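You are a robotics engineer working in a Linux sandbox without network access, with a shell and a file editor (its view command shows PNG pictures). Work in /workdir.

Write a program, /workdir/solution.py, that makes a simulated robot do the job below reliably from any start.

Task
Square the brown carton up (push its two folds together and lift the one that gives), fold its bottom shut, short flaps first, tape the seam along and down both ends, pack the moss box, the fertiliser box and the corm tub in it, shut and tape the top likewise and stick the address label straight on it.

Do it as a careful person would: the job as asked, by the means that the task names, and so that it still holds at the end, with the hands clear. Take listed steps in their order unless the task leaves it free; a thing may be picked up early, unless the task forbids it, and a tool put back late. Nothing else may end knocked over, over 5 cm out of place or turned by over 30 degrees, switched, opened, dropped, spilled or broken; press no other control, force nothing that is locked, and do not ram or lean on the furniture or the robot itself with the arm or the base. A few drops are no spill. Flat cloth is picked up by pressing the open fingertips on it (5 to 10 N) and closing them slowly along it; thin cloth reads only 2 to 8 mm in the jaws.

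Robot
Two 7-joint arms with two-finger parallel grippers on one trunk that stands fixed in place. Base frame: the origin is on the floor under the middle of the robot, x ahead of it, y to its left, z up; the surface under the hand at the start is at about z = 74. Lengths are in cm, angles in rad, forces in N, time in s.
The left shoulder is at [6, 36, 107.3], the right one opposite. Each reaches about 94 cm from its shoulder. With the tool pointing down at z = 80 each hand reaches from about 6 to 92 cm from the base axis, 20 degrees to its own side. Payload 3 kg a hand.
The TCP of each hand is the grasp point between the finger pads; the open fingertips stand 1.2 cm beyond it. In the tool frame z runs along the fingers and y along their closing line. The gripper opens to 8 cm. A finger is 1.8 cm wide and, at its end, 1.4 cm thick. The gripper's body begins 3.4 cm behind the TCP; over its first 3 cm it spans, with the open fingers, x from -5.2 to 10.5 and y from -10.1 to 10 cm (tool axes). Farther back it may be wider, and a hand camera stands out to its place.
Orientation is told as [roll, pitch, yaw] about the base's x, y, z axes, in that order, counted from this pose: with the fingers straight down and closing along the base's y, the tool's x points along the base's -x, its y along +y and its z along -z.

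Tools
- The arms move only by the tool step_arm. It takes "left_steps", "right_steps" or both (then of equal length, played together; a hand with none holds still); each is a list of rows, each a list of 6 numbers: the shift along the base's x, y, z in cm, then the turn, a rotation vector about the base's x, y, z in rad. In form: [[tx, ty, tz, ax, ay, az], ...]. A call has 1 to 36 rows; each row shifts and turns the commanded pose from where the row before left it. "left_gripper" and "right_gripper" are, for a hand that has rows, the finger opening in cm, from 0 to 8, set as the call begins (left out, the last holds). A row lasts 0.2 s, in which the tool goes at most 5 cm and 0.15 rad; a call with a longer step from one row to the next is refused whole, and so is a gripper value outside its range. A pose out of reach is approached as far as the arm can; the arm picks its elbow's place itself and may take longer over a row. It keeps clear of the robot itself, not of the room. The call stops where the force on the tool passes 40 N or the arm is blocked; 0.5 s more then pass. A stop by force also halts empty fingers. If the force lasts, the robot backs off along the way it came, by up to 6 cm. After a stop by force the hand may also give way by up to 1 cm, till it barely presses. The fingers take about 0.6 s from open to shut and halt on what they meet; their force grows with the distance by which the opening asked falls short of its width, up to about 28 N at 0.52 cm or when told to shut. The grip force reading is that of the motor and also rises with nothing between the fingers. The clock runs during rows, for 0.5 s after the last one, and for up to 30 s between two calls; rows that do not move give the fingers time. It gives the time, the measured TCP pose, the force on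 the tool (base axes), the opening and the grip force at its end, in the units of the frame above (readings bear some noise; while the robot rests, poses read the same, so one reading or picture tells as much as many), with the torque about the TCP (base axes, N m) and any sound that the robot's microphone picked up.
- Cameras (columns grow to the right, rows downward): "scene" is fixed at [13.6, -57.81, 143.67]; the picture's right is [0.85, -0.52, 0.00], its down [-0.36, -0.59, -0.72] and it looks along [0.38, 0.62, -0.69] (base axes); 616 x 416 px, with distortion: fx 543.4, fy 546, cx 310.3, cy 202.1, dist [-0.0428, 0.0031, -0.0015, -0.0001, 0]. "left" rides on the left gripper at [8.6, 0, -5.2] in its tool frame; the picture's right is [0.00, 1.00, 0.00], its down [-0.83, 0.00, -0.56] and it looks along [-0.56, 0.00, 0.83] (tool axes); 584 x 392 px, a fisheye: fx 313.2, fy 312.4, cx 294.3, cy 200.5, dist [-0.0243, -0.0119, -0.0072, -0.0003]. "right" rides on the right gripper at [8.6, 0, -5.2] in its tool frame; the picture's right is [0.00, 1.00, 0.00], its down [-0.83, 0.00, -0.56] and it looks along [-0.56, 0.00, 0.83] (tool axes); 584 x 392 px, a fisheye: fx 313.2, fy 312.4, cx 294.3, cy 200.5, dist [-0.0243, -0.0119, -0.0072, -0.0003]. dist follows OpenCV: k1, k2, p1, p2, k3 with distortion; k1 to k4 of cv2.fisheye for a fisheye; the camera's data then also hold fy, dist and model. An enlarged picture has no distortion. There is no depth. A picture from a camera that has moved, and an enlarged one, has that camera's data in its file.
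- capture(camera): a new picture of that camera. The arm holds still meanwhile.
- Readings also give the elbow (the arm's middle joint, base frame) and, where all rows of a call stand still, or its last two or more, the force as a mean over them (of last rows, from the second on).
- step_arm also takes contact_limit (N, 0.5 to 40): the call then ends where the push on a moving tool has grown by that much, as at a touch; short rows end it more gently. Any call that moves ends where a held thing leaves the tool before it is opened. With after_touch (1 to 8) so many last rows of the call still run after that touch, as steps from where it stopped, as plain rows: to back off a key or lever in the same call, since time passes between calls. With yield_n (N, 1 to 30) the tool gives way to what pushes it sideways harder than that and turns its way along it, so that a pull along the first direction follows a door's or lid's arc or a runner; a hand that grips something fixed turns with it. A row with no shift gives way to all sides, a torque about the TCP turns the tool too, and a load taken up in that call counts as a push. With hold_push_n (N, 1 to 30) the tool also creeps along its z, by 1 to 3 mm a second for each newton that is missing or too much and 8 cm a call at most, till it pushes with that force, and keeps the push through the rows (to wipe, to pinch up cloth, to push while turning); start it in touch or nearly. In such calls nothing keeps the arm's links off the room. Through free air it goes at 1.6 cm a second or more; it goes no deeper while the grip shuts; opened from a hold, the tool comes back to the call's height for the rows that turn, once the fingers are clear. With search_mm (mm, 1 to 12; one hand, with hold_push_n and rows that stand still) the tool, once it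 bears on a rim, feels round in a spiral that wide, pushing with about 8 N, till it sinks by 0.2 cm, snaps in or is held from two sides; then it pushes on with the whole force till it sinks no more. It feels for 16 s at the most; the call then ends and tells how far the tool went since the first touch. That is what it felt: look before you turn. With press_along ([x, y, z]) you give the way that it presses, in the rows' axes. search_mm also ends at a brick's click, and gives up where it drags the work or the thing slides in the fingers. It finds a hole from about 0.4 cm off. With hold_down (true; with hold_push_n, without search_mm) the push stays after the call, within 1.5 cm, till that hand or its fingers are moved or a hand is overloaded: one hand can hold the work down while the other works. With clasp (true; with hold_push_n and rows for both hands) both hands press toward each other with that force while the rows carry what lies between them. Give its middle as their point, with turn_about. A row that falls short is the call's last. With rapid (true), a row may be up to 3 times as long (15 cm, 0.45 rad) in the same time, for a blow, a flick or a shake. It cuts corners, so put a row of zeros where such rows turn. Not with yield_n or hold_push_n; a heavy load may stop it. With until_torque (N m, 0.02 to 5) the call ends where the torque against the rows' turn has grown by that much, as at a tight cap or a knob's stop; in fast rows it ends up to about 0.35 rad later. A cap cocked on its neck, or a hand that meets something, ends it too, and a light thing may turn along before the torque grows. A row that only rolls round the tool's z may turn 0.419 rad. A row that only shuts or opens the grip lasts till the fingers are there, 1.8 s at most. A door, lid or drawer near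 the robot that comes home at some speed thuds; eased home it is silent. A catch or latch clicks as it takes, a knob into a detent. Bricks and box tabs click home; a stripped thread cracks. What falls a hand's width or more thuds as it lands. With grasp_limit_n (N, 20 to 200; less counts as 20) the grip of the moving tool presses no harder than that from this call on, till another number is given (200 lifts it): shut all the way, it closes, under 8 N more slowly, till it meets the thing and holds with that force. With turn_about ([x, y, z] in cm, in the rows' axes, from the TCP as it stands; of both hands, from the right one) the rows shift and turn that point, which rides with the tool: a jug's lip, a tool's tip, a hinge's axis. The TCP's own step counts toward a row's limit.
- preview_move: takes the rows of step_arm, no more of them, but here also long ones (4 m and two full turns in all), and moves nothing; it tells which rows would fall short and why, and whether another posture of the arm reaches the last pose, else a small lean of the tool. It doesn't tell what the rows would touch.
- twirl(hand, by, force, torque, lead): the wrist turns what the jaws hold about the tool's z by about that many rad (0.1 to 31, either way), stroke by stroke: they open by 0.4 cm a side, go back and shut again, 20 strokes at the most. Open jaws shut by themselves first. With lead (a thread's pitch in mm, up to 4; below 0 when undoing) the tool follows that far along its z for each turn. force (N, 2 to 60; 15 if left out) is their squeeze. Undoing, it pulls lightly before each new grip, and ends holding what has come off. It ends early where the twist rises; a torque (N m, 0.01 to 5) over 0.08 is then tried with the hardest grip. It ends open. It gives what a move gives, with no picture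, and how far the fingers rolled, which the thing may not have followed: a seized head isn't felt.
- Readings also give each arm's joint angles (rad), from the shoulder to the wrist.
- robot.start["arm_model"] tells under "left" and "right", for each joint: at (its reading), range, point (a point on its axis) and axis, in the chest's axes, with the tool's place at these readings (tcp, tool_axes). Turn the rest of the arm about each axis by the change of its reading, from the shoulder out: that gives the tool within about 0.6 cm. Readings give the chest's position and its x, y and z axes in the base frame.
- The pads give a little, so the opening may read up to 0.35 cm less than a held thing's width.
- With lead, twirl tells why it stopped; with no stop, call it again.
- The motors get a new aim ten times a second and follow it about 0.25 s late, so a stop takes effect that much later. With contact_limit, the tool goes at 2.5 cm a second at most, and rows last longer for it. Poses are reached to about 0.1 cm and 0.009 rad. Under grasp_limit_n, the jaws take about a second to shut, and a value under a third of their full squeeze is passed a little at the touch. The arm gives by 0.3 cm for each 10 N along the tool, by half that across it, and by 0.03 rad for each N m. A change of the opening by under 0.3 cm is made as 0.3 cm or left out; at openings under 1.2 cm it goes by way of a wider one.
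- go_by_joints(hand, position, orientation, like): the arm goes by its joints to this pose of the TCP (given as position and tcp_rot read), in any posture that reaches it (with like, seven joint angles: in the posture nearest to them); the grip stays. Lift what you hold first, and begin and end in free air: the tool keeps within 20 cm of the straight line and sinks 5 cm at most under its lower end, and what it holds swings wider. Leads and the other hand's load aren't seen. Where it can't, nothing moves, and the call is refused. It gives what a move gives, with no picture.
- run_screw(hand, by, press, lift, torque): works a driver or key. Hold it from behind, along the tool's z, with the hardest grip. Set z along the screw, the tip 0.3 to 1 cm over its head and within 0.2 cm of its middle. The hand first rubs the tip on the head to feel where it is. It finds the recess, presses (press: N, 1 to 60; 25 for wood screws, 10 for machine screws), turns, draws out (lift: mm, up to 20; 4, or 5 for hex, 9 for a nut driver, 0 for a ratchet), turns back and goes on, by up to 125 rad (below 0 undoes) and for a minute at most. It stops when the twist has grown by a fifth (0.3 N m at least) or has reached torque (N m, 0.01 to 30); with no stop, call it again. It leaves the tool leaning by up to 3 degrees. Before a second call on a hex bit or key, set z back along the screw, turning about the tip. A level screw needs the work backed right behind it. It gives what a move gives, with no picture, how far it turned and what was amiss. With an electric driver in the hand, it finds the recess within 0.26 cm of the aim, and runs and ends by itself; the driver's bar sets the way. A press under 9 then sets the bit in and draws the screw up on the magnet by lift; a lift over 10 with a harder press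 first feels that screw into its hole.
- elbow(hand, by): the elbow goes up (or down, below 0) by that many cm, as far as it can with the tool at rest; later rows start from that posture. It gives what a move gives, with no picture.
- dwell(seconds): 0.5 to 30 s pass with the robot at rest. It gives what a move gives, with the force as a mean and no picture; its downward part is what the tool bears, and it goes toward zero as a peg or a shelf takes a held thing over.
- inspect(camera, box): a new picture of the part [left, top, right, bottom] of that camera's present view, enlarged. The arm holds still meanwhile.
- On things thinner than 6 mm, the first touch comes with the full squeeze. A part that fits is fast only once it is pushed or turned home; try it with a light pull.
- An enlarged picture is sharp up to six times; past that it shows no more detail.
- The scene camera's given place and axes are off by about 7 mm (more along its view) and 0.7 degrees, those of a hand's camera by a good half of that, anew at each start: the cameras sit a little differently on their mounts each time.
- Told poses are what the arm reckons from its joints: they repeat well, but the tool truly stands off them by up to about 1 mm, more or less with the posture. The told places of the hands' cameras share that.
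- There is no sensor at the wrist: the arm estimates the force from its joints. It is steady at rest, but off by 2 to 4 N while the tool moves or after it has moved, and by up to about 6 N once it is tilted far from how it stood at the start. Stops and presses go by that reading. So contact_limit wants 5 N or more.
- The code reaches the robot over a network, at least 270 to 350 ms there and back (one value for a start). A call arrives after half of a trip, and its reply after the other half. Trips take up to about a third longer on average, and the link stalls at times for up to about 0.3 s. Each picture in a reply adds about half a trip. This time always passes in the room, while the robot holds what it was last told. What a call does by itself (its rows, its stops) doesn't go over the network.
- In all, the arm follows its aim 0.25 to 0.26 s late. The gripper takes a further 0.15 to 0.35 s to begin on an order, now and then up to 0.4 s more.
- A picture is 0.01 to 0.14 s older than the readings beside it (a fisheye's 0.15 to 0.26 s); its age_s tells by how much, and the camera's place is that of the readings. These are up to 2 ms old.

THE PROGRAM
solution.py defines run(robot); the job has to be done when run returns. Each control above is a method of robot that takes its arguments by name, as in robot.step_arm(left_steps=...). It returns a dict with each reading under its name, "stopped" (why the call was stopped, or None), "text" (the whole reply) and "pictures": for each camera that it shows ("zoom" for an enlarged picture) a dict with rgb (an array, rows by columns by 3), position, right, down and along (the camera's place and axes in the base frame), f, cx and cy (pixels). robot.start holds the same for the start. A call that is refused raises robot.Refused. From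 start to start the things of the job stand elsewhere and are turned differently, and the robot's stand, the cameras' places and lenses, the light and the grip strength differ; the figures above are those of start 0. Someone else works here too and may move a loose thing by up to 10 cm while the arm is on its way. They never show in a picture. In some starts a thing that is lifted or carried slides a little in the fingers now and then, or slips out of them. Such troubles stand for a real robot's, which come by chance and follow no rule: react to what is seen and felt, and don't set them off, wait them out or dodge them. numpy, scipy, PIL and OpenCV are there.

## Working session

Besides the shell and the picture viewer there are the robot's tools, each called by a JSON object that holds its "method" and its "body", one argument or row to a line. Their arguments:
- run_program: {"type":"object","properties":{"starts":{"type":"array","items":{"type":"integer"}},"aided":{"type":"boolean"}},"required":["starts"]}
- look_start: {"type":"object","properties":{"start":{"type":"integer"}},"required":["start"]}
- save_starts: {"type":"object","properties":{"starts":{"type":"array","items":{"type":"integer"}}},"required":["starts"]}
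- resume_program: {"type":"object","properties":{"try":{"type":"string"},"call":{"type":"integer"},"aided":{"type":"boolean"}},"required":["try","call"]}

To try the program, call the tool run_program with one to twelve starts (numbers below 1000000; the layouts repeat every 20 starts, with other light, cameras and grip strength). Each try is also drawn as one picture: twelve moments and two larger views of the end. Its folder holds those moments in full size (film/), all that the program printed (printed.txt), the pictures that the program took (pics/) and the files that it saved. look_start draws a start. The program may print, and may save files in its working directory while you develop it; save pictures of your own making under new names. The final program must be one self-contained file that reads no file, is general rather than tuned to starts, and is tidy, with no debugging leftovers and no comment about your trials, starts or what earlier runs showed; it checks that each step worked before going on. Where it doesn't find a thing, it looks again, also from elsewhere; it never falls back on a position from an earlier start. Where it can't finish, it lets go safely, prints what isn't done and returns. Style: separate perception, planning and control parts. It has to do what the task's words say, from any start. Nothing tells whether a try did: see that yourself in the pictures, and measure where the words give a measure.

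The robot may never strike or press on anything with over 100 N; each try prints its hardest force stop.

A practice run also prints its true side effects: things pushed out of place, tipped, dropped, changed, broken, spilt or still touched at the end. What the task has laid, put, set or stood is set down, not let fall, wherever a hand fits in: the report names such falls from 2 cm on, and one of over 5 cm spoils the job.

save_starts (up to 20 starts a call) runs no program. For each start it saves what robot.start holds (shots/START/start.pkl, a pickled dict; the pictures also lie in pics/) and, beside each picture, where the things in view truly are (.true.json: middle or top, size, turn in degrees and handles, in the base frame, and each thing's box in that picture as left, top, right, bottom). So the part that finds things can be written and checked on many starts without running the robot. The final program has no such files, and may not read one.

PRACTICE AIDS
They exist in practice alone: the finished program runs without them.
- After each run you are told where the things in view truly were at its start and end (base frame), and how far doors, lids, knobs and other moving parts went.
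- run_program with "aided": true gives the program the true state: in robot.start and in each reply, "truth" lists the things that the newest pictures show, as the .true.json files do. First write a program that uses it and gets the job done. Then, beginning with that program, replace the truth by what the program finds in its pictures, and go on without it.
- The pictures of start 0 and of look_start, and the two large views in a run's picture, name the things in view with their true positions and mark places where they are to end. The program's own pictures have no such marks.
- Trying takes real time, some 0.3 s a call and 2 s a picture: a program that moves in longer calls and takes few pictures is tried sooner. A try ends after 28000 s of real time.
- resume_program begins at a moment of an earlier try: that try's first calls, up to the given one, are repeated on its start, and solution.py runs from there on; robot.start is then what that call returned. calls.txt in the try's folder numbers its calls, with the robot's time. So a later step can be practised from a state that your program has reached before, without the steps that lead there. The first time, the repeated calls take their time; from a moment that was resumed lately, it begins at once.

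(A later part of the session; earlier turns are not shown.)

View /tmp/s0.png

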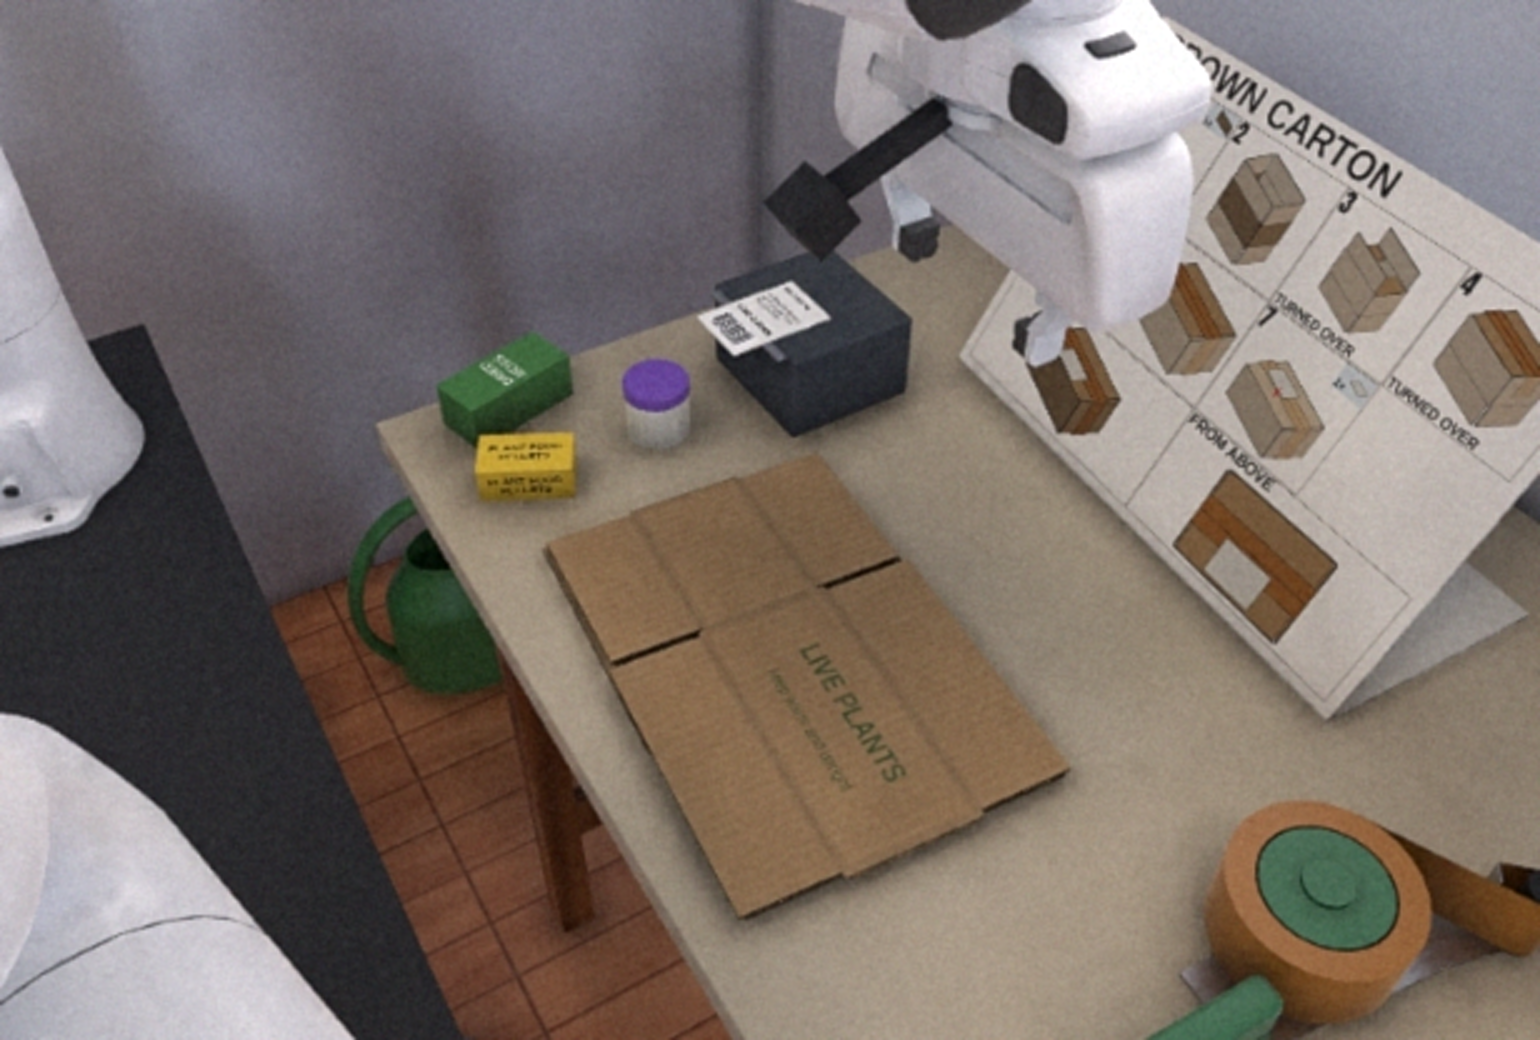

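View /tmp/r0.png

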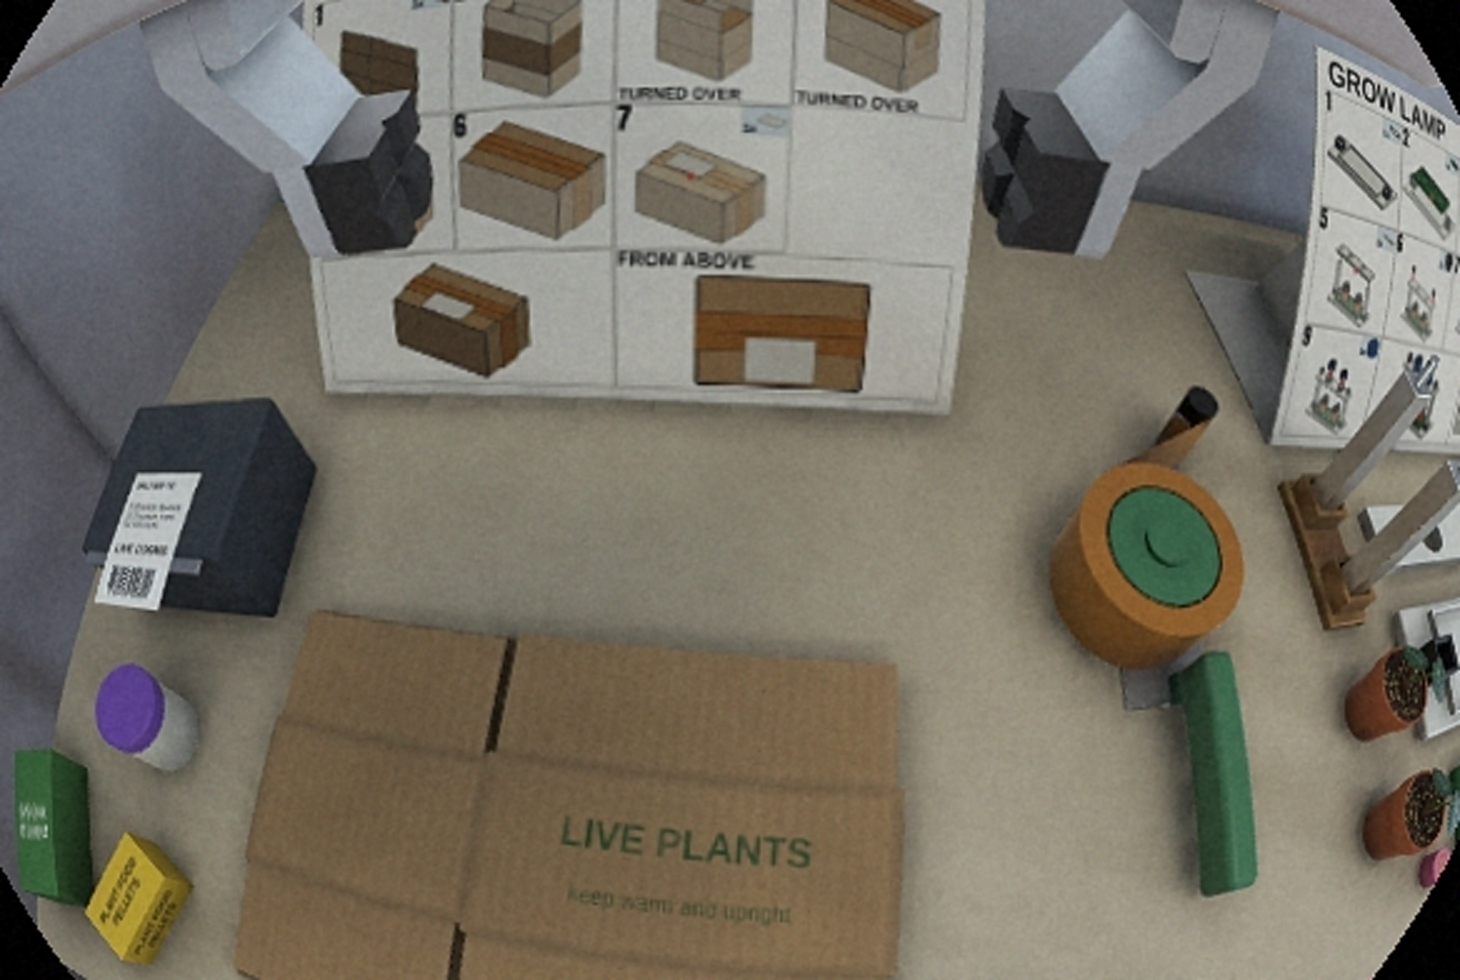

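View /tmp/sheet0.png

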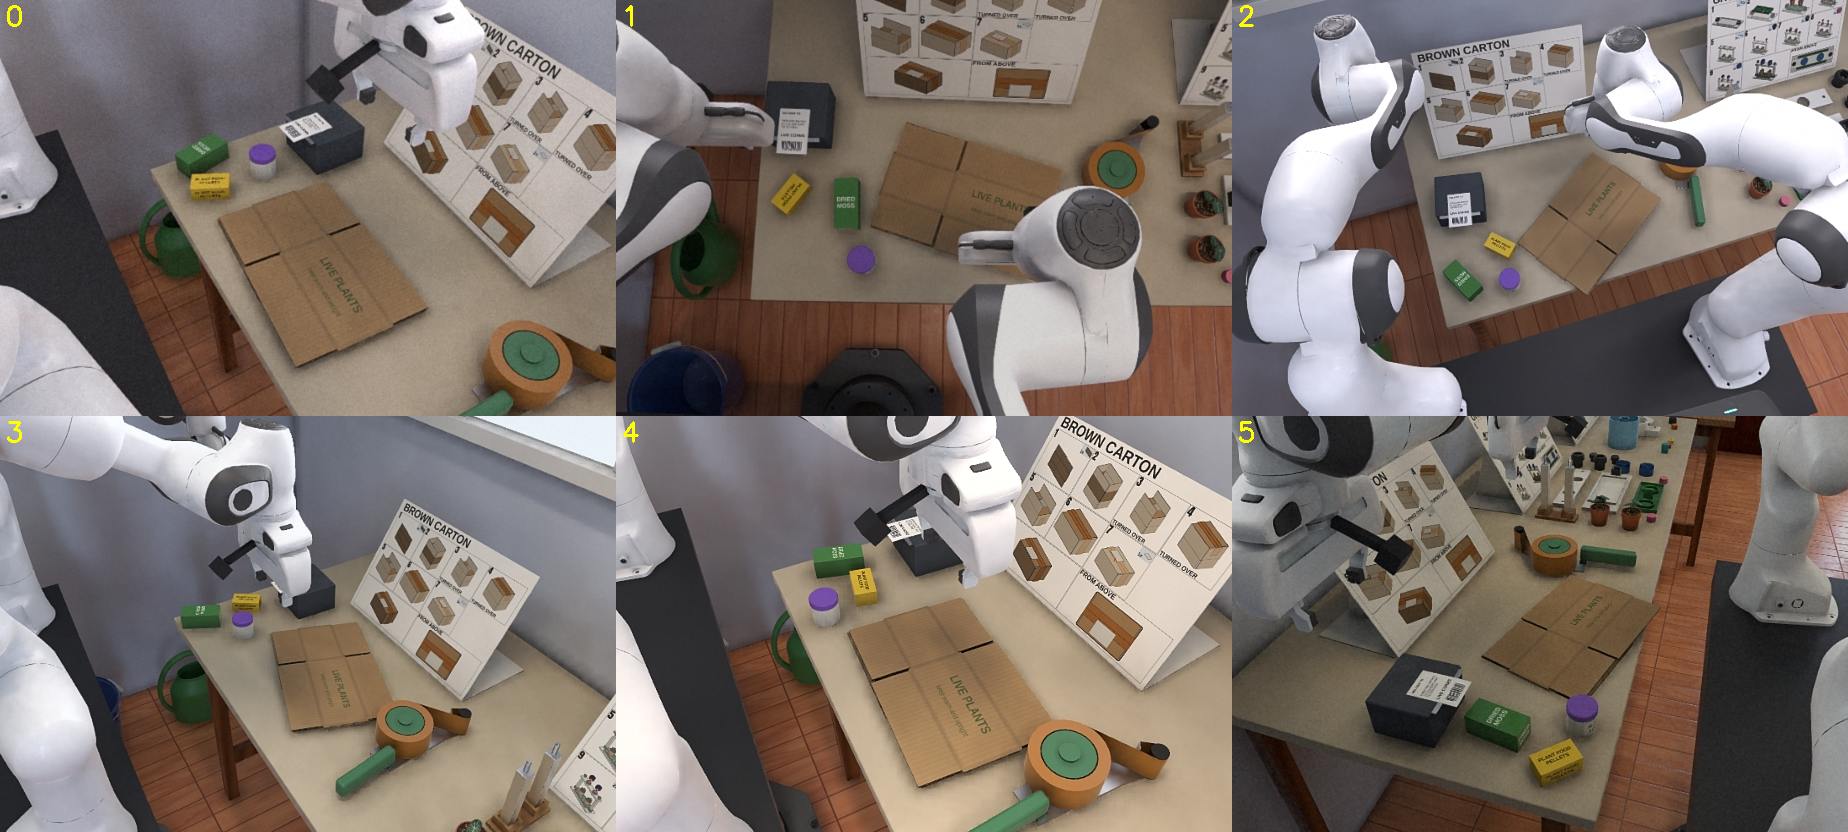

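View /tmp/sheet1.png

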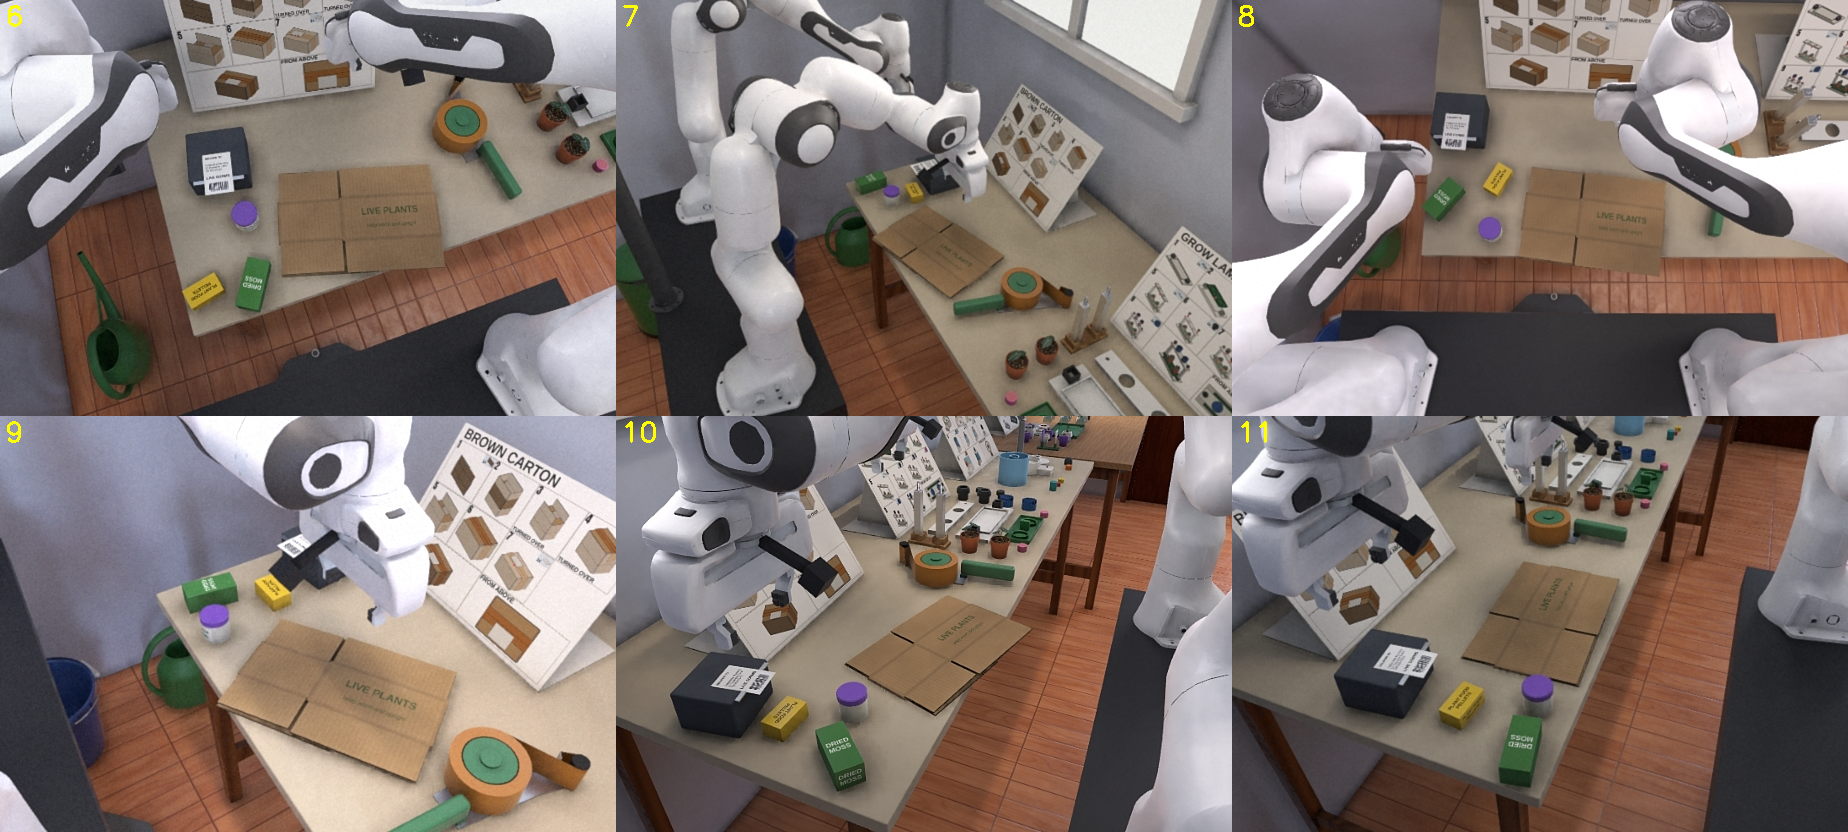

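View /tmp/sheet2.png

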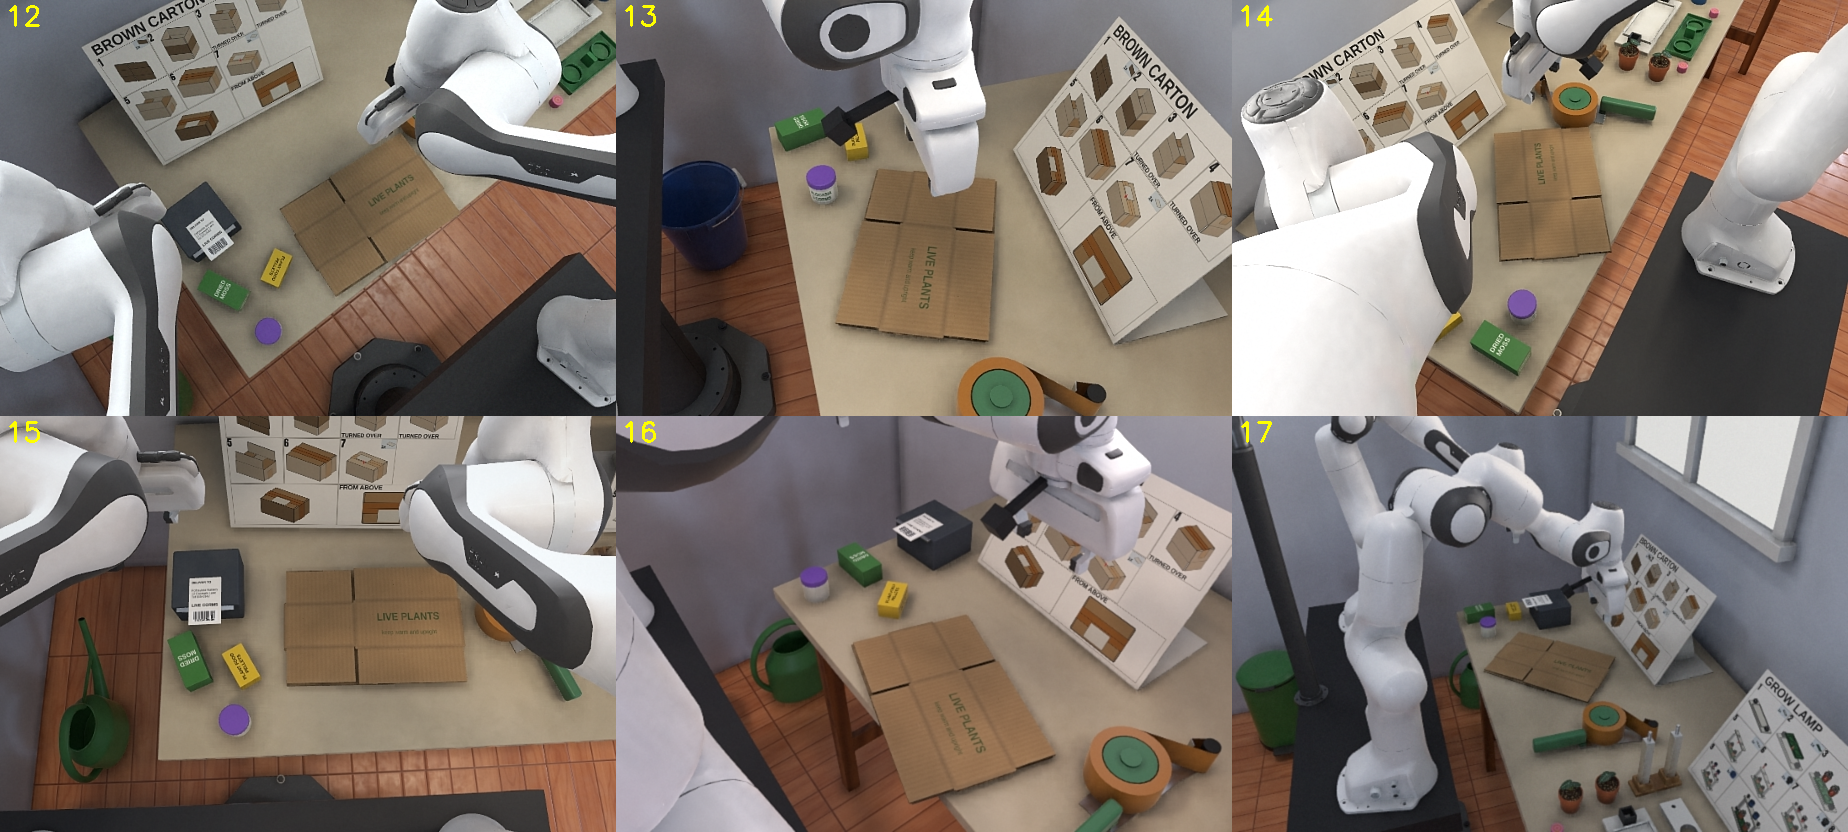

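```bash
cd /workdir; python3 -c "
import json,pickle,numpy as np
for s in range(20):
    T={}
    for c in ['scene','right','left']:
        for x in json.load(open(f'shots/{s}/pics/000_{c}.true.json'))['things']: T[x['name']]=x
    d=pickle.load(open(f'shots/{s}/start.pkl','rb'))
    print(s,'chest',d['chest position'],'L',d['left_position'],'R',d['right_position'],'cam',d['pictures']['scene']['position'], d['pictures']['scene']['rgb'].shape, d['pictures']['left']['rgb'].shape,d['pictures']['left']['model'])
    for n in T:
        if 'size' in T[n] and 'centre' in T[n]: print('    ',n[:12],T[n]['centre'],T[n]['size'],T[n]['yaw'],end=';')
    print()
"

```

```text
0 chest [0.01, 0.02, 107.3] L [52.63, 37.99, 107.1] R [49.22, -17.58, 106.88] cam [ 13.6  -57.81 143.67] (416, 616, 3) (392, 584, 3) fisheye
     brown carton [44.9, -3.1, 74.2] [20.0, 9.1, 0.4] -95.0;     moss box [38.7, 23.1, 76.0] [4.5, 9.5, 4.0] 105.0;     fertiliser b [36.7, 14.6, 75.5] [7.0, 4.0, 3.0] -27.0;     corm tub [47.7, 14.8, 76.6] [5.1, 5.1, 5.2] 159.0;     address labe [57.0, 14.5, 81.5] [5.6, 8.6, 0.0] -89.0;
1 chest [0.01, 0.01, 107.31] L [61.32, 13.68, 103.42] R [46.55, -30.83, 101.76] cam [ 41.15 -17.17 170.69] (416, 616, 3) (392, 584, 3) fisheye
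     brown carton [61.1, -18.2, 74.2] [20.0, 9.1, 0.4] -107.0;     moss box [57.4, -1.3, 76.0] [4.5, 9.5, 4.0] -88.0;     fertiliser b [59.2, 9.7, 75.5] [7.0, 4.0, 3.0] 144.0;     corm tub [46.7, -4.6, 76.6] [5.1, 5.1, 5.2] -18.0;     address labe [70.0, 8.5, 81.5] [5.6, 8.6, 0.0] -92.0;     label feeder [74.0, 8.4, 77.7] [12.0, 11.8, 7.5] -92.0;     green tape g [60.5, -52.8, 76.9] [30.7, 12.5, 5.8] -8.0;
2 chest [0.0, 0.01, 107.29] L [64.04, 26.39, 106.26] R [49.6, -20.16, 102.99] cam [ -6.09  10.87 204.35] (416, 616, 3) (392, 584, 3) fisheye
     brown carton [36.2, -9.3, 74.2] [20.0, 9.1, 0.4] -55.0;     moss box [33.6, 20.3, 76.0] [4.5, 9.5, 4.0] 119.0;     fertiliser b [39.5, 9.3, 75.5] [7.0, 4.0, 3.0] -134.0;     corm tub [29.9, 9.4, 76.6] [5.1, 5.1, 5.2] -113.0;     address labe [49.5, 16.5, 81.5] [5.6, 8.6, 0.0] -100.0;     label feeder [53.5, 15.8, 77.7] [12.0, 11.8, 7.5] -100.0;     green tape g [44.8, -42.8, 76.9] [30.7, 12.5, 5.8] -15.0;
3 chest [-0.0, -0.01, 107.3] L [56.37, 23.59, 106.54] R [47.4, -24.75, 104.46] cam [ 12.39 -96.23 156.67] (416, 616, 3) (392, 584, 3) fisheye
     brown carton [64.2, -15.1, 74.2] [20.0, 9.1, 0.4] -110.0;     moss box [44.6, 11.0, 76.0] [4.5, 9.5, 4.0] 62.0;     fertiliser b [57.2, 11.2, 75.5] [7.0, 4.0, 3.0] -34.0;     corm tub [51.7, 1.5, 76.6] [5.1, 5.1, 5.2] 150.0;     address labe [67.3, 5.3, 81.5] [5.6, 8.6, 0.0] -93.0;     label feeder [71.3, 5.1, 77.7] [12.0, 11.8, 7.5] -93.0;     green tape g [60.5, -46.5, 76.9] [30.7, 12.5, 5.8] 7.0;
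4 chest [0.01, 0.02, 107.28] L [60.12, 14.42, 102.72] R [44.67, -26.53, 102.16] cam [ 19.38 -71.19 140.95] (416, 616, 3) (392, 584, 3) fisheye
     brown carton [46.9, -16.6, 74.2] [20.0, 9.1, 0.4] -93.0;     moss box [41.5, 11.4, 76.0] [4.5, 9.5, 4.0] -105.0;     fertiliser b [43.0, 2.5, 75.5] [7.0, 4.0, 3.0] -102.0;     corm tub [34.5, -0.7, 76.6] [5.1, 5.1, 5.2] 114.0;     address labe [54.9, 8.0, 81.5] [5.6, 8.6, 0.0] -92.0;     label feeder [58.9, 7.9, 77.7] [12.0, 11.8, 7.5] -92.0;
5 chest [-0.0, -0.01, 107.29] L [60.69, 28.62, 106.64] R [53.1, -13.56, 107.43] cam [ 23.4   67.3  138.94] (416, 616, 3) (392, 584, 3) fisheye
     brown carton [43.9, -5.7, 74.2] [20.0, 9.1, 0.4] -106.0;     moss box [47.5, 16.4, 76.0] [4.5, 9.5, 4.0] -98.0;     fertiliser b [36.7, 20.2, 75.5] [7.0, 4.0, 3.0] -136.0;     corm tub [35.1, 11.2, 76.6] [5.1, 5.1, 5.2] -95.0;     address labe [57.0, 16.6, 81.5] [5.6, 8.6, 0.0] -90.0;     label feeder [61.0, 16.6, 77.7] [12.0, 11.8, 7.5] -90.0;     carton leafl [80.1, -15.8, 87.3] [42.0, 19.3, 26.5] -94.0;     green tape g [49.9, -36.2, 76.9] [30.7, 12.5, 5.8] 3.0;
6 chest [-0.01, -0.01, 107.31] L [56.15, 19.02, 105.26] R [57.99, -24.18, 102.27] cam [ 15.47   3.41 164.79] (416, 616, 3) (392, 584, 3) fisheye
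     brown carton [42.4, -9.9, 74.2] [20.0, 9.1, 0.4] -106.0;     moss box [34.3, 8.1, 76.0] [4.5, 9.5, 4.0] 59.0;     fertiliser b [36.2, 17.6, 75.5] [7.0, 4.0, 3.0] 103.0;     corm tub [47.9, 5.8, 76.6] [5.1, 5.1, 5.2] -69.0;     address labe [56.6, 8.3, 81.5] [5.6, 8.6, 0.0] -100.0;     label feeder [60.5, 7.6, 77.7] [12.0, 11.8, 7.5] -100.0;     green tape g [49.0, -45.1, 76.9] [30.7, 12.5, 5.8] 5.0;     carton leafl [82.4, -12.1, 87.3] [42.0, 19.3, 26.5] -100.0;
7 chest [0.02, -0.0, 107.29] L [63.44, 25.56, 99.55] R [59.86, -20.43, 99.85] cam [   3.71 -115.99  187.82] (416, 616, 3) (392, 584, 3) fisheye
     brown carton [55.2, -8.5, 74.2] [20.0, 9.1, 0.4] -73.0;     moss box [51.0, 20.8, 76.0] [4.5, 9.5, 4.0] -87.0;     fertiliser b [61.6, 10.1, 75.5] [7.0, 4.0, 3.0] -97.0;     corm tub [54.1, 10.5, 76.6] [5.1, 5.1, 5.2] 101.0;     address labe [67.7, 13.8, 81.5] [5.6, 8.6, 0.0] -92.0;     label feeder [71.7, 13.6, 77.7] [12.0, 11.8, 7.5] -92.0;     green tape g [64.8, -40.6, 76.9] [30.7, 12.5, 5.8] -14.0;
8 chest [-0.01, 0.01, 107.29] L [40.9, 32.42, 99.91] R [50.74, -15.3, 100.44] cam [ 18.13   3.6  171.25] (416, 616, 3) (392, 584, 3) fisheye
     brown carton [38.4, -1.8, 74.2] [20.0, 9.1, 0.4] -97.0;     moss box [41.9, 27.0, 76.0] [4.5, 9.5, 4.0] 51.0;     fertiliser b [46.9, 14.4, 75.5] [7.0, 4.0, 3.0] 150.0;     corm tub [34.7, 15.5, 76.6] [5.1, 5.1, 5.2] -114.0;     address labe [56.6, 24.0, 81.5] [5.6, 8.6, 0.0] -94.0;     label feeder [60.6, 23.7, 77.7] [12.0, 11.8, 7.5] -94.0;     green tape g [48.8, -37.5, 76.9] [30.7, 12.5, 5.8] -14.0;     carton leafl [80.3, -2.9, 87.3] [42.0, 19.3, 26.5] -93.0;
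9 chest [-0.01, 0.02, 107.32] L [62.38, 12.17, 101.0] R [52.8, -32.72, 99.21] cam [ 20.79 -73.87 141.74] (416, 616, 3) (392, 584, 3) fisheye
     brown carton [51.9, -22.1, 74.2] [20.0, 9.1, 0.4] -58.0;     moss box [47.4, 4.2, 76.0] [4.5, 9.5, 4.0] 81.0;     fertiliser b [57.8, -1.6, 75.5] [7.0, 4.0, 3.0] 92.0;     corm tub [44.3, -5.1, 76.6] [5.1, 5.1, 5.2] -100.0;     address labe [66.8, 1.7, 81.5] [5.6, 8.6, 0.0] -83.0;     label feeder [70.7, 2.2, 77.7] [12.0, 11.8, 7.5] -83.0;
10 chest [-0.01, 0.01, 107.31] L [53.68, 32.71, 104.09] R [64.38, -21.05, 106.61] cam [ 17.38  70.15 133.93] (416, 616, 3) (392, 584, 3) fisheye
     brown carton [49.3, -2.5, 74.2] [20.0, 9.1, 0.4] -106.0;     moss box [50.3, 25.3, 76.0] [4.5, 9.5, 4.0] -130.0;     fertiliser b [63.0, 21.7, 75.5] [7.0, 4.0, 3.0] 89.0;     corm tub [54.1, 15.0, 76.6] [5.1, 5.1, 5.2] 19.0;     address labe [70.0, 21.9, 81.5] [5.6, 8.6, 0.0] -79.0;     green tape g [56.7, -37.0, 76.9] [30.7, 12.5, 5.8] 6.0;     carton leafl [86.7, -9.3, 87.3] [42.0, 19.3, 26.5] -89.0;     label feeder [74.0, 22.7, 77.7] [12.0, 11.8, 7.5] -79.0;     square post [66.7, -54.5, 83.2] [2.0, 2.0, 16.4] -90.0;
11 chest [0.0, -0.0, 107.29] L [60.95, 21.86, 106.4] R [58.07, -25.52, 100.43] cam [ 24.51  57.2  136.99] (416, 616, 3) (392, 584, 3) fisheye
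     brown carton [52.1, -9.2, 74.2] [20.0, 9.1, 0.4] -88.0;     moss box [44.0, 16.6, 76.0] [4.5, 9.5, 4.0] 12.0;     fertiliser b [56.5, 11.8, 75.5] [7.0, 4.0, 3.0] -96.0;     corm tub [45.4, 6.5, 76.6] [5.1, 5.1, 5.2] -26.0;     address labe [66.3, 11.2, 81.5] [5.6, 8.6, 0.0] -83.0;     green tape g [59.9, -46.8, 76.9] [30.7, 12.5, 5.8] -1.0;     label feeder [70.3, 11.7, 77.7] [12.0, 11.8, 7.5] -83.0;
12 chest [-0.0, -0.02, 107.29] L [64.13, 21.82, 108.41] R [56.34, -26.61, 103.67] cam [ 39.92   5.07 170.2 ] (416, 616, 3) (392, 584, 3) fisheye
     brown carton [51.5, -12.3, 74.2] [20.0, 9.1, 0.4] -95.0;     moss box [56.0, 15.7, 76.0] [4.5, 9.5, 4.0] -64.0;     fertiliser b [53.2, 4.5, 75.5] [7.0, 4.0, 3.0] 119.0;     corm tub [44.0, 13.1, 76.6] [5.1, 5.1, 5.2] 51.0;     address labe [65.7, 11.3, 81.5] [5.6, 8.6, 0.0] -88.0;     green tape g [56.9, -43.1, 76.9] [30.7, 12.5, 5.8] -2.0;     label feeder [69.7, 11.4, 77.7] [12.0, 11.8, 7.5] -88.0;
13 chest [0.01, 0.0, 107.3] L [53.85, 13.86, 101.76] R [57.87, -29.16, 102.75] cam [ 43.93 -72.19 146.03] (416, 616, 3) (392, 584, 3) fisheye
     brown carton [63.2, -15.1, 74.2] [20.0, 9.1, 0.4] -114.0;     moss box [45.6, 11.8, 76.0] [4.5, 9.5, 4.0] 103.0;     fertiliser b [54.6, 5.8, 75.5] [7.0, 4.0, 3.0] 86.0;     corm tub [46.7, -4.7, 76.6] [5.1, 5.1, 5.2] -19.0;     address labe [67.6, 7.2, 81.5] [5.6, 8.6, 0.0] -84.0;     label feeder [71.5, 7.6, 77.7] [12.0, 11.8, 7.5] -84.0;
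14 chest [0.01, 0.0, 107.28] L [48.11, 6.23, 99.24] R [46.05, -34.56, 98.71] cam [ 14.41  20.56 155.19] (416, 616, 3) (392, 584, 3) fisheye
     brown carton [37.9, -23.9, 74.2] [20.0, 9.1, 0.4] -55.0;     moss box [31.7, 4.7, 76.0] [4.5, 9.5, 4.0] -91.0;     fertiliser b [43.8, 6.3, 75.5] [7.0, 4.0, 3.0] 71.0;     corm tub [32.1, -3.0, 76.6] [5.1, 5.1, 5.2] -58.0;     address labe [51.1, -1.9, 81.5] [5.6, 8.6, 0.0] -90.0;     label feeder [55.1, -2.0, 77.7] [12.0, 11.8, 7.5] -90.0;     green tape g [43.7, -53.6, 76.9] [30.7, 12.5, 5.8] 14.0;
15 chest [-0.0, -0.0, 107.31] L [52.67, 12.07, 107.1] R [51.41, -32.5, 101.62] cam [ 17.4   -9.93 166.66] (416, 616, 3) (392, 584, 3) fisheye
     brown carton [47.0, -15.8, 74.2] [20.0, 9.1, 0.4] -91.0;     moss box [40.9, 11.2, 76.0] [4.5, 9.5, 4.0] 112.0;     fertiliser b [39.6, 2.1, 75.5] [7.0, 4.0, 3.0] 29.0;     corm tub [29.9, 3.0, 76.6] [5.1, 5.1, 5.2] 123.0;     address labe [50.2, 7.8, 81.5] [5.6, 8.6, 0.0] -89.0;     green tape g [44.8, -49.1, 76.9] [30.7, 12.5, 5.8] 21.0;     label feeder [54.2, 7.8, 77.7] [12.0, 11.8, 7.5] -89.0;     carton leafl [76.8, -17.0, 87.3] [42.0, 19.3, 26.5] -93.0;
16 chest [-0.0, -0.0, 107.3] L [54.48, 33.73, 102.3] R [54.02, -22.81, 104.18] cam [  9.69 -57.17 141.96] (416, 616, 3) (392, 584, 3) fisheye
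     brown carton [46.3, -8.7, 74.2] [20.0, 9.1, 0.4] -107.0;     moss box [50.7, 20.8, 76.0] [4.5, 9.5, 4.0] -178.0;     fertiliser b [50.4, 8.2, 75.5] [7.0, 4.0, 3.0] 41.0;     corm tub [40.1, 19.6, 76.6] [5.1, 5.1, 5.2] 119.0;     address labe [63.3, 18.0, 81.5] [5.6, 8.6, 0.0] -85.0;     label feeder [67.2, 18.3, 77.7] [12.0, 11.8, 7.5] -85.0;     green tape g [51.8, -42.9, 76.9] [30.7, 12.5, 5.8] 2.0;
17 chest [-0.0, -0.0, 107.31] L [49.65, 33.49, 99.61] R [61.11, -14.86, 97.62] cam [  10.87 -126.03  172.27] (416, 616, 3) (392, 584, 3) fisheye
     brown carton [45.9, -1.3, 74.2] [20.0, 9.1, 0.4] -43.0;     moss box [35.9, 25.7, 76.0] [4.5, 9.5, 4.0] -84.0;     fertiliser b [47.2, 24.3, 75.5] [7.0, 4.0, 3.0] 87.0;     corm tub [36.7, 15.6, 76.6] [5.1, 5.1, 5.2] 102.0;     address labe [53.8, 18.8, 81.5] [5.6, 8.6, 0.0] -90.0;     label feeder [57.8, 18.9, 77.7] [12.0, 11.8, 7.5] -90.0;     carton leafl [84.6, -2.0, 87.3] [42.0, 19.3, 26.5] -88.0;     green tape g [51.4, -36.3, 76.9] [30.7, 12.5, 5.8] -1.0;
18 chest [-0.0, -0.01, 107.31] L [59.12, 13.49, 98.27] R [52.96, -28.1, 106.32] cam [  5.57 -66.09 152.72] (416, 616, 3) (392, 584, 3) fisheye
     brown carton [37.1, -14.3, 74.2] [20.0, 9.1, 0.4] -75.0;     moss box [31.6, 9.0, 76.0] [4.5, 9.5, 4.0] -79.0;     fertiliser b [36.9, 1.1, 75.5] [7.0, 4.0, 3.0] -7.0;     corm tub [46.1, 2.6, 76.6] [5.1, 5.1, 5.2] 83.0;     address labe [53.8, 8.3, 81.5] [5.6, 8.6, 0.0] -92.0;     label feeder [57.8, 8.1, 77.7] [12.0, 11.8, 7.5] -92.0;     carton leafl [76.7, -24.7, 87.3] [42.0, 19.3, 26.5] -81.0;
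19 chest [-0.01, 0.01, 107.32] L [56.54, 19.32, 105.82] R [46.29, -23.55, 104.07] cam [  8.77 -94.39 158.92] (416, 616, 3) (392, 584, 3) fisheye
     brown carton [54.5, -12.6, 74.2] [20.0, 9.1, 0.4] -89.0;     moss box [44.6, 6.3, 76.0] [4.5, 9.5, 4.0] -68.0;     fertiliser b [55.1, 5.7, 75.5] [7.0, 4.0, 3.0] -96.0;     corm tub [37.6, -10.2, 76.6] [5.1, 5.1, 5.2] -108.0;     address labe [62.1, 8.6, 81.5] [5.6, 8.6, 0.0] -101.0;     label feeder [66.1, 7.8, 77.7] [12.0, 11.8, 7.5] -101.0;     green tape g [53.9, -43.3, 76.9] [30.7, 12.5, 5.8] 17.0;
```

```bash
mkdir -p /workdir/dev && cd /workdir && cat > dev/base.py <<'EOF'
import math
import numpy as np
import cv2
from scipy.spatial.transform import Rotation as Rot

R_DOWN = np.diag([-1.0, 1.0, -1.0])
def V(*a): return np.array(a, float)
def unit(v):
    v = np.asarray(v, float); return v / np.linalg.norm(v)
def rot(axis, a): return Rot.from_rotvec(unit(axis) * a).as_matrix()
def rx(d): return rot([1,0,0], math.radians(d))
def ry(d): return rot([0,1,0], math.radians(d))
def rz(d): return rot([0,0,1], math.radians(d))
def rpy2R(r): return Rot.from_euler('xyz', r).as_matrix() @ R_DOWN
def R2rpy(R): return Rot.from_matrix(R @ R_DOWN.T).as_euler('xyz')
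def rvec(R): return Rot.from_matrix(R).as_rotvec()
def frame_zx(z, x):
    z = unit(z); x = unit(np.asarray(x, float) - z * (z @ np.asarray(x, float)))
    return np.column_stack([x, np.cross(z, x), z])
def frame_zy(z, y):
    z = unit(z); y = unit(np.asarray(y, float) - z * (z @ np.asarray(y, float)))
    return np.column_stack([np.cross(y, z), y, z])
CAM_P = V(8.6, 0, -5.2)
CAM_R = np.column_stack([V(0,1,0), V(-0.8272,0,-0.562), V(-0.562,0,0.8272)])
def look_pose(eye, target, down):
    z = unit(np.asarray(target, float) - eye)
    C = frame_zy(z, down)
    R = C @ CAM_R.T
    u,_,vt = np.linalg.svd(R); R = u@vt
    return np.asarray(eye, float) - R @ CAM_P, R

class Bot:
    def __init__(s, robot):
        s.r = robot; s.last = robot.start; s.n = 0
        s.cmd = {h: s.pose(h) for h in ('left', 'right')}
    def pose(s, h):
        return V(*s.last[h + '_position']), rpy2R(s.last[h + '_tcp_rot'])
    def force(s, h): return V(*s.last[h + '_ft_force'])
    def show(s, tag=''):
        L = s.last
        print(tag, 't=%.1f' % L['t'], 'STOP ' + str(L['stopped']) if L.get('stopped') else '')
        for h in ('left', 'right'):
            print('   ', h[0], L[h + '_position'], L[h + '_tcp_rot'], 'F', L[h + '_ft_force'], 'op', L[h + '_opening'], L[h + '_grip_force'], 'q', np.round(L[h + '_joint angles'], 2).tolist())
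    def move(s, left=None, right=None, v=4.0, w=0.13, lg=None, rg=None, **kw):
        paths = {}
        for h, p in (('left', left), ('right', right)):
            if p is not None:
                paths[h] = [s.cmd[h]] + (list(p) if isinstance(p, list) else [p])
        m = max(len(p) for p in paths.values())
        rows = {h: [] for h in paths}
        for i in range(m - 1):
            d = {}
            for h, p in paths.items():
                a, b = p[min(i, len(p) - 1)], p[min(i + 1, len(p) - 1)]
                d[h] = (np.asarray(b[0], float) - a[0], rvec(b[1] @ a[1].T))
            n = max(1, *[math.ceil(max(np.linalg.norm(t) / v, np.linalg.norm(r) / w) - 1e-6) for t, r in d.values()])
            for h, (t, r) in d.items():
                rows[h] += [[float(x) for x in np.r_[t, r] / n]] * n
        N = len(next(iter(rows.values())))
        for k in range(0, N, 36):
            a = {h + '_steps': rows[h][k:k + 36] for h in rows}
            if lg is not None: a['left_gripper'] = lg
            if rg is not None: a['right_gripper'] = rg
            s.last = s.r.step_arm(**a, **kw)
            if s.last['stopped']:
                for h in paths: s.cmd[h] = s.pose(h)
                print('stopped:', s.last['stopped'])
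                return False
        for h, p in paths.items(): s.cmd[h] = (np.asarray(p[-1][0], float), p[-1][1])
        return True
    def joints(s, h, p, R, like=None):
        kw = {} if like is None else {'like': [float(x) for x in like]}
        s.last = s.r.go_by_joints(hand=h, position=[float(x) for x in p], orientation=[float(x) for x in R2rpy(R)], **kw)
        s.cmd[h] = s.pose(h)
    def snap(s, cam, name=None, box=None):
        rep = s.r.capture(camera=cam) if box is None else s.r.inspect(camera=cam, box=[int(b) for b in box])
        pic = rep['pictures'][cam if box is None else 'zoom']
        if name:
            import pickle
            cv2.imwrite(name + '.png', pic['rgb'][:, :, ::-1])
            pickle.dump({'pic': pic, 'last': {k: v for k, v in s.last.items() if k != 'pictures'}, 'truth': rep.get('truth')}, open(name + '.pkl', 'wb'))
        return pic
EOF
cat > dev/e1.py <<'EOF'
def run(robot):
    b = Bot(robot)
    print([m for m in dir(robot) if not m.startswith('_')])
    # start 5: gun at 49.9,-36.2 yaw 3; leaflet 80,-15.8
    b.move(right=look_pose(V(45,-15,105), V(78,-15,87), V(0,0,1)))
    print(b.last['text']); print(b.last['pictures'].keys())
    b.snap('right','leaf')
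    b.snap('right','leafz1',[140,60,300,200])
    b.snap('right','leafz2',[290,60,450,200])
    b.snap('right','leafz3',[140,170,450,340])
    b.move(right=look_pose(V(49,-36,112), V(51,-36,77), V(1,0,0))); b.show()
    b.snap('right','gun1')
    b.move(right=look_pose(V(60,-36,98), V(61,-36,77), V(1,0,0))); b.show()
    b.snap('right','gun2')
    b.snap('right','gun2z',[200,130,390,260])
    b.move(right=look_pose(V(58,-18,92), V(60,-36,77), V(0,0,1))); b.show()
    b.snap('right','gun3')
    b.snap('right','gun3z',[200,130,390,260])
    b.move(right=look_pose(V(55,-36,105), V(56,-36,77), V(1,0,0))); b.show()
    b.move(left=look_pose(V(40,16,92), V(56,16,80), V(0,0,1))); b.show()
    b.snap('left','lab1')
    b.snap('left','lab1z',[200,130,390,260])
    b.snap('scene','sc')
EOF
cat > mk <<'EOF'
#!/bin/bash
cd /workdir; cat "$@" > solution.py
EOF
chmod +x mk; ./mk dev/base.py dev/e1.py
```

```text
(no output)
```

{"method": "run_program", "body": {
  "starts": [5],
  "aided": true
}}

```text
start 5: the program ran to its end; ended at 21 s after 18 calls; force stops 0; side effects: none; picture: runs/002_start5/film.png
truly, at the start (base frame, cm): brown carton middle [43.9, -5.7, 74.2], turned -106.0 degrees; moss box middle [47.5, 16.4, 76.0], turned -98.0 degrees; brown carton inside top [40.1, -4.6, 80.8], turned -106.0 degrees; fertiliser box middle [36.7, 20.2, 75.5], turned -136.0 degrees; corm tub middle [35.1, 11.2, 76.6], turned -95.0 degrees; address label middle [57.0, 16.6, 81.5], turned -90.0 degrees; label feeder middle [61.0, 16.6, 77.7], turned -90.0 degrees; brown carton back top flap middle [47.8, -20.4, 75.0], turned to 0.0 degrees (shut 90.0, open 0.0); brown carton front top flap middle [51.5, -8.0, 74.2], turned to 0.0 degrees (shut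 90.0, open 0.0); brown carton left top flap middle [52.1, -4.5, 74.8], turned to 0.0 degrees (shut 90.0, open 0.0); brown carton back wall middle [40.2, -18.2, 75.0], turned to 178.0 degrees (shut 90.0, open 0.0); brown carton left wall middle [44.9, -2.4, 74.8], turned to 2.0 degrees (shut 90.0, open 0.0); carton leaflet middle [80.1, -15.8, 87.3], turned -94.0 degrees; green tape gun middle [49.9, -36.2, 76.9], turned 3.0 degrees; brown carton back bottom flap middle [32.7, -16.0, 75.0], turned to 0.0 degrees (shut 90.0, open 0.0); brown carton left bottom flap middle [37.7, -0.3, 74.8], turned to 0.0 degrees (shut 90.0, open 0.0)
truly, at the end (base frame, cm): brown carton middle [43.9, -5.7, 74.2], turned -106.0 degrees; moss box middle [47.5, 16.4, 76.0], turned -98.0 degrees; brown carton inside top [40.1, -4.6, 80.8], turned -106.0 degrees; fertiliser box middle [36.7, 20.2, 75.5], turned -136.0 degrees; corm tub middle [35.1, 11.2, 76.6], turned -95.0 degrees; address label middle [57.0, 16.6, 81.5], turned -90.0 degrees; label feeder middle [61.0, 16.6, 77.7], turned -90.0 degrees; green tape gun middle [49.9, -36.2, 76.9], turned 3.0 degrees; brown carton left wall middle [44.9, -2.4, 74.8], turned to 2.0 degrees (shut 90.0, open 0.0); brown carton left bottom flap middle [37.7, -0.3, 74.8], turned to 0.0 degrees (shut 90.0, open 0.0); brown carton left top flap middle [52.1, -4.5, 74.8], turned to 0.0 degrees (shut 90.0, open 0.0); square post middle [56.7, -59.5, 83.2], turned -90.0 degrees; square post middle [63.3, -59.5, 83.2], turned -90.0 degrees; brown carton front bottom flap middle [36.3, -3.5, 74.2], turned to 0.0 degrees (shut 90.0, open 0.0); brown carton back top flap middle [47.8, -20.4, 75.0], turned to 0.0 degrees (shut 90.0, open 0.0); brown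 carton front top flap middle [51.5, -8.0, 74.2], turned to 0.0 degrees (shut 90.0, open 0.0)
truly, parts that move: brown carton back top flap turns from 90 (shut) to 0 (open) degrees: 0 at the start, 0 to 0 on the way, 0 at the end; brown carton front top flap turns from 90 (shut) to 0 (open) degrees: 0 at the start, 0 to 0 on the way, 0 at the end; brown carton left top flap turns from 90 (shut) to 0 (open) degrees: 0 at the start, 0 to 0 on the way, 0 at the end; brown carton back wall turns from 90 (shut) to 0 (open) degrees: 178 at the start, 178 to 178 on the way, 178 at the end; brown carton left wall turns from 90 (shut) to 0 (open) degrees: 2 at the start, 2 to 2 on the way, 2 at the end; brown carton back bottom flap turns from 90 (shut) to 0 (open) degrees: 0 at the start, 0 to 0 on the way, 0 at the end; brown carton left bottom flap turns from 90 (shut) to 0 (open) degrees: 0 at the start, 0 to 0 on the way, 0 at the end; brown carton front bottom flap turns from 90 (shut) to 0 (open) degrees: 0 at the start, 0 to 0 on the way, 0 at the end
['Refused', 'start']
t: 1.5
left_position: [60.69, 28.63, 106.63]
left_tcp_rot: [-0.002, -0.002, 0.002]
left_ft_force: [-0.5, 1.0, -0.7]
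left_moment: [-0.08, -0.02, 0.02]
left_opening: 8.0
left_grip_force: 0.1
left_joint angles: [0.065, 0.017, 0.07, 2.061, 0.0, 1.061, 0.136]
left_elbow: [14.71, 34.91, 138.82]
right_position: [54.98, -15.05, 104.29]
right_tcp_rot: [-0.002, -0.473, 0.003]
right_ft_force: [-0.1, 1.6, 2.2]
right_moment: [-0.16, 0.13, -0.09]
right_opening: 8.0
right_grip_force: 0.1
right_joint angles: [0.271, -0.159, 0.138, 2.475, -0.41, 0.419, 0.752]
right_elbow: [8.7, -34.11, 139.78]
right joints allow a turn about the tool's z of: [1.396, -4.538]
chest position: [-0.0, -0.01, 107.29]
chest axes: [[1.0, 0.0, 0.0], [0.0, 1.0, 0.0], [0.0, 0.0, 1.0]]
dict_keys([])
 t=6.0 
    l [60.72, 28.61, 106.63] [-0.002, -0.002, 0.002] F [-1.0, -0.2, -0.8] op 8.0 0.1 q [0.06, 0.02, 0.07, 2.06, 0.0, 1.06, 0.14]
    r [53.67, -36.01, 103.08] [0.003, 0.536, 0.002] F [0.1, 1.9, -0.2] op 8.0 0.1 q [0.16, 0.16, -0.17, 1.93, 0.02, 1.59, -0.02]
 t=8.2 
    l [60.67, 28.63, 106.66] [-0.002, -0.004, 0.002] F [-1.2, 0.1, 1.1] op 8.0 0.2 q [0.06, 0.02, 0.07, 2.06, 0.0, 1.06, 0.14]
    r [64.55, -36.02, 89.06] [-0.004, 0.55, -0.002] F [-1.5, 0.3, -0.2] op 8.0 0.0 q [0.12, 0.67, -0.14, 1.53, 0.08, 1.5, -0.05]
 t=12.7 
    l [60.69, 28.62, 106.64] [-0.002, -0.002, 0.002] F [-0.7, 1.4, 2.1] op 8.0 0.1 q [0.06, 0.02, 0.07, 2.06, 0.0, 1.06, 0.14]
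    r [59.0, -27.63, 89.49] [0.003, -0.279, -1.459] F [-0.1, 1.7, 1.7] op 8.0 0.1 q [0.66, 0.28, -0.45, 2.25, -0.25, 0.69, 1.88]
 t=17.2 
    l [60.71, 28.6, 106.65] [-0.002, -0.002, 0.002] F [-0.5, 0.3, 2.1] op 8.0 0.0 q [0.06, 0.02, 0.07, 2.06, 0.0, 1.06, 0.14]
    r [59.34, -35.95, 96.08] [0.0, 0.562, 0.0] F [-0.4, 2.2, 0.6] op 8.0 0.1 q [0.23, 0.43, -0.27, 1.74, 0.09, 1.55, -0.07]
 t=19.4 
    l [49.8, 16.02, 89.87] [0.0, -0.33, 0.002] F [1.8, 1.5, 1.0] op 8.0 0.0 q [0.18, 0.06, 0.19, 2.61, -0.67, 0.21, 1.0]
    r [59.33, -35.96, 96.05] [0.0, 0.56, -0.002] F [-1.6, 2.5, 0.2] op 8.0 0.0 q [0.23, 0.43, -0.27, 1.74, 0.09, 1.54, -0.07]
```

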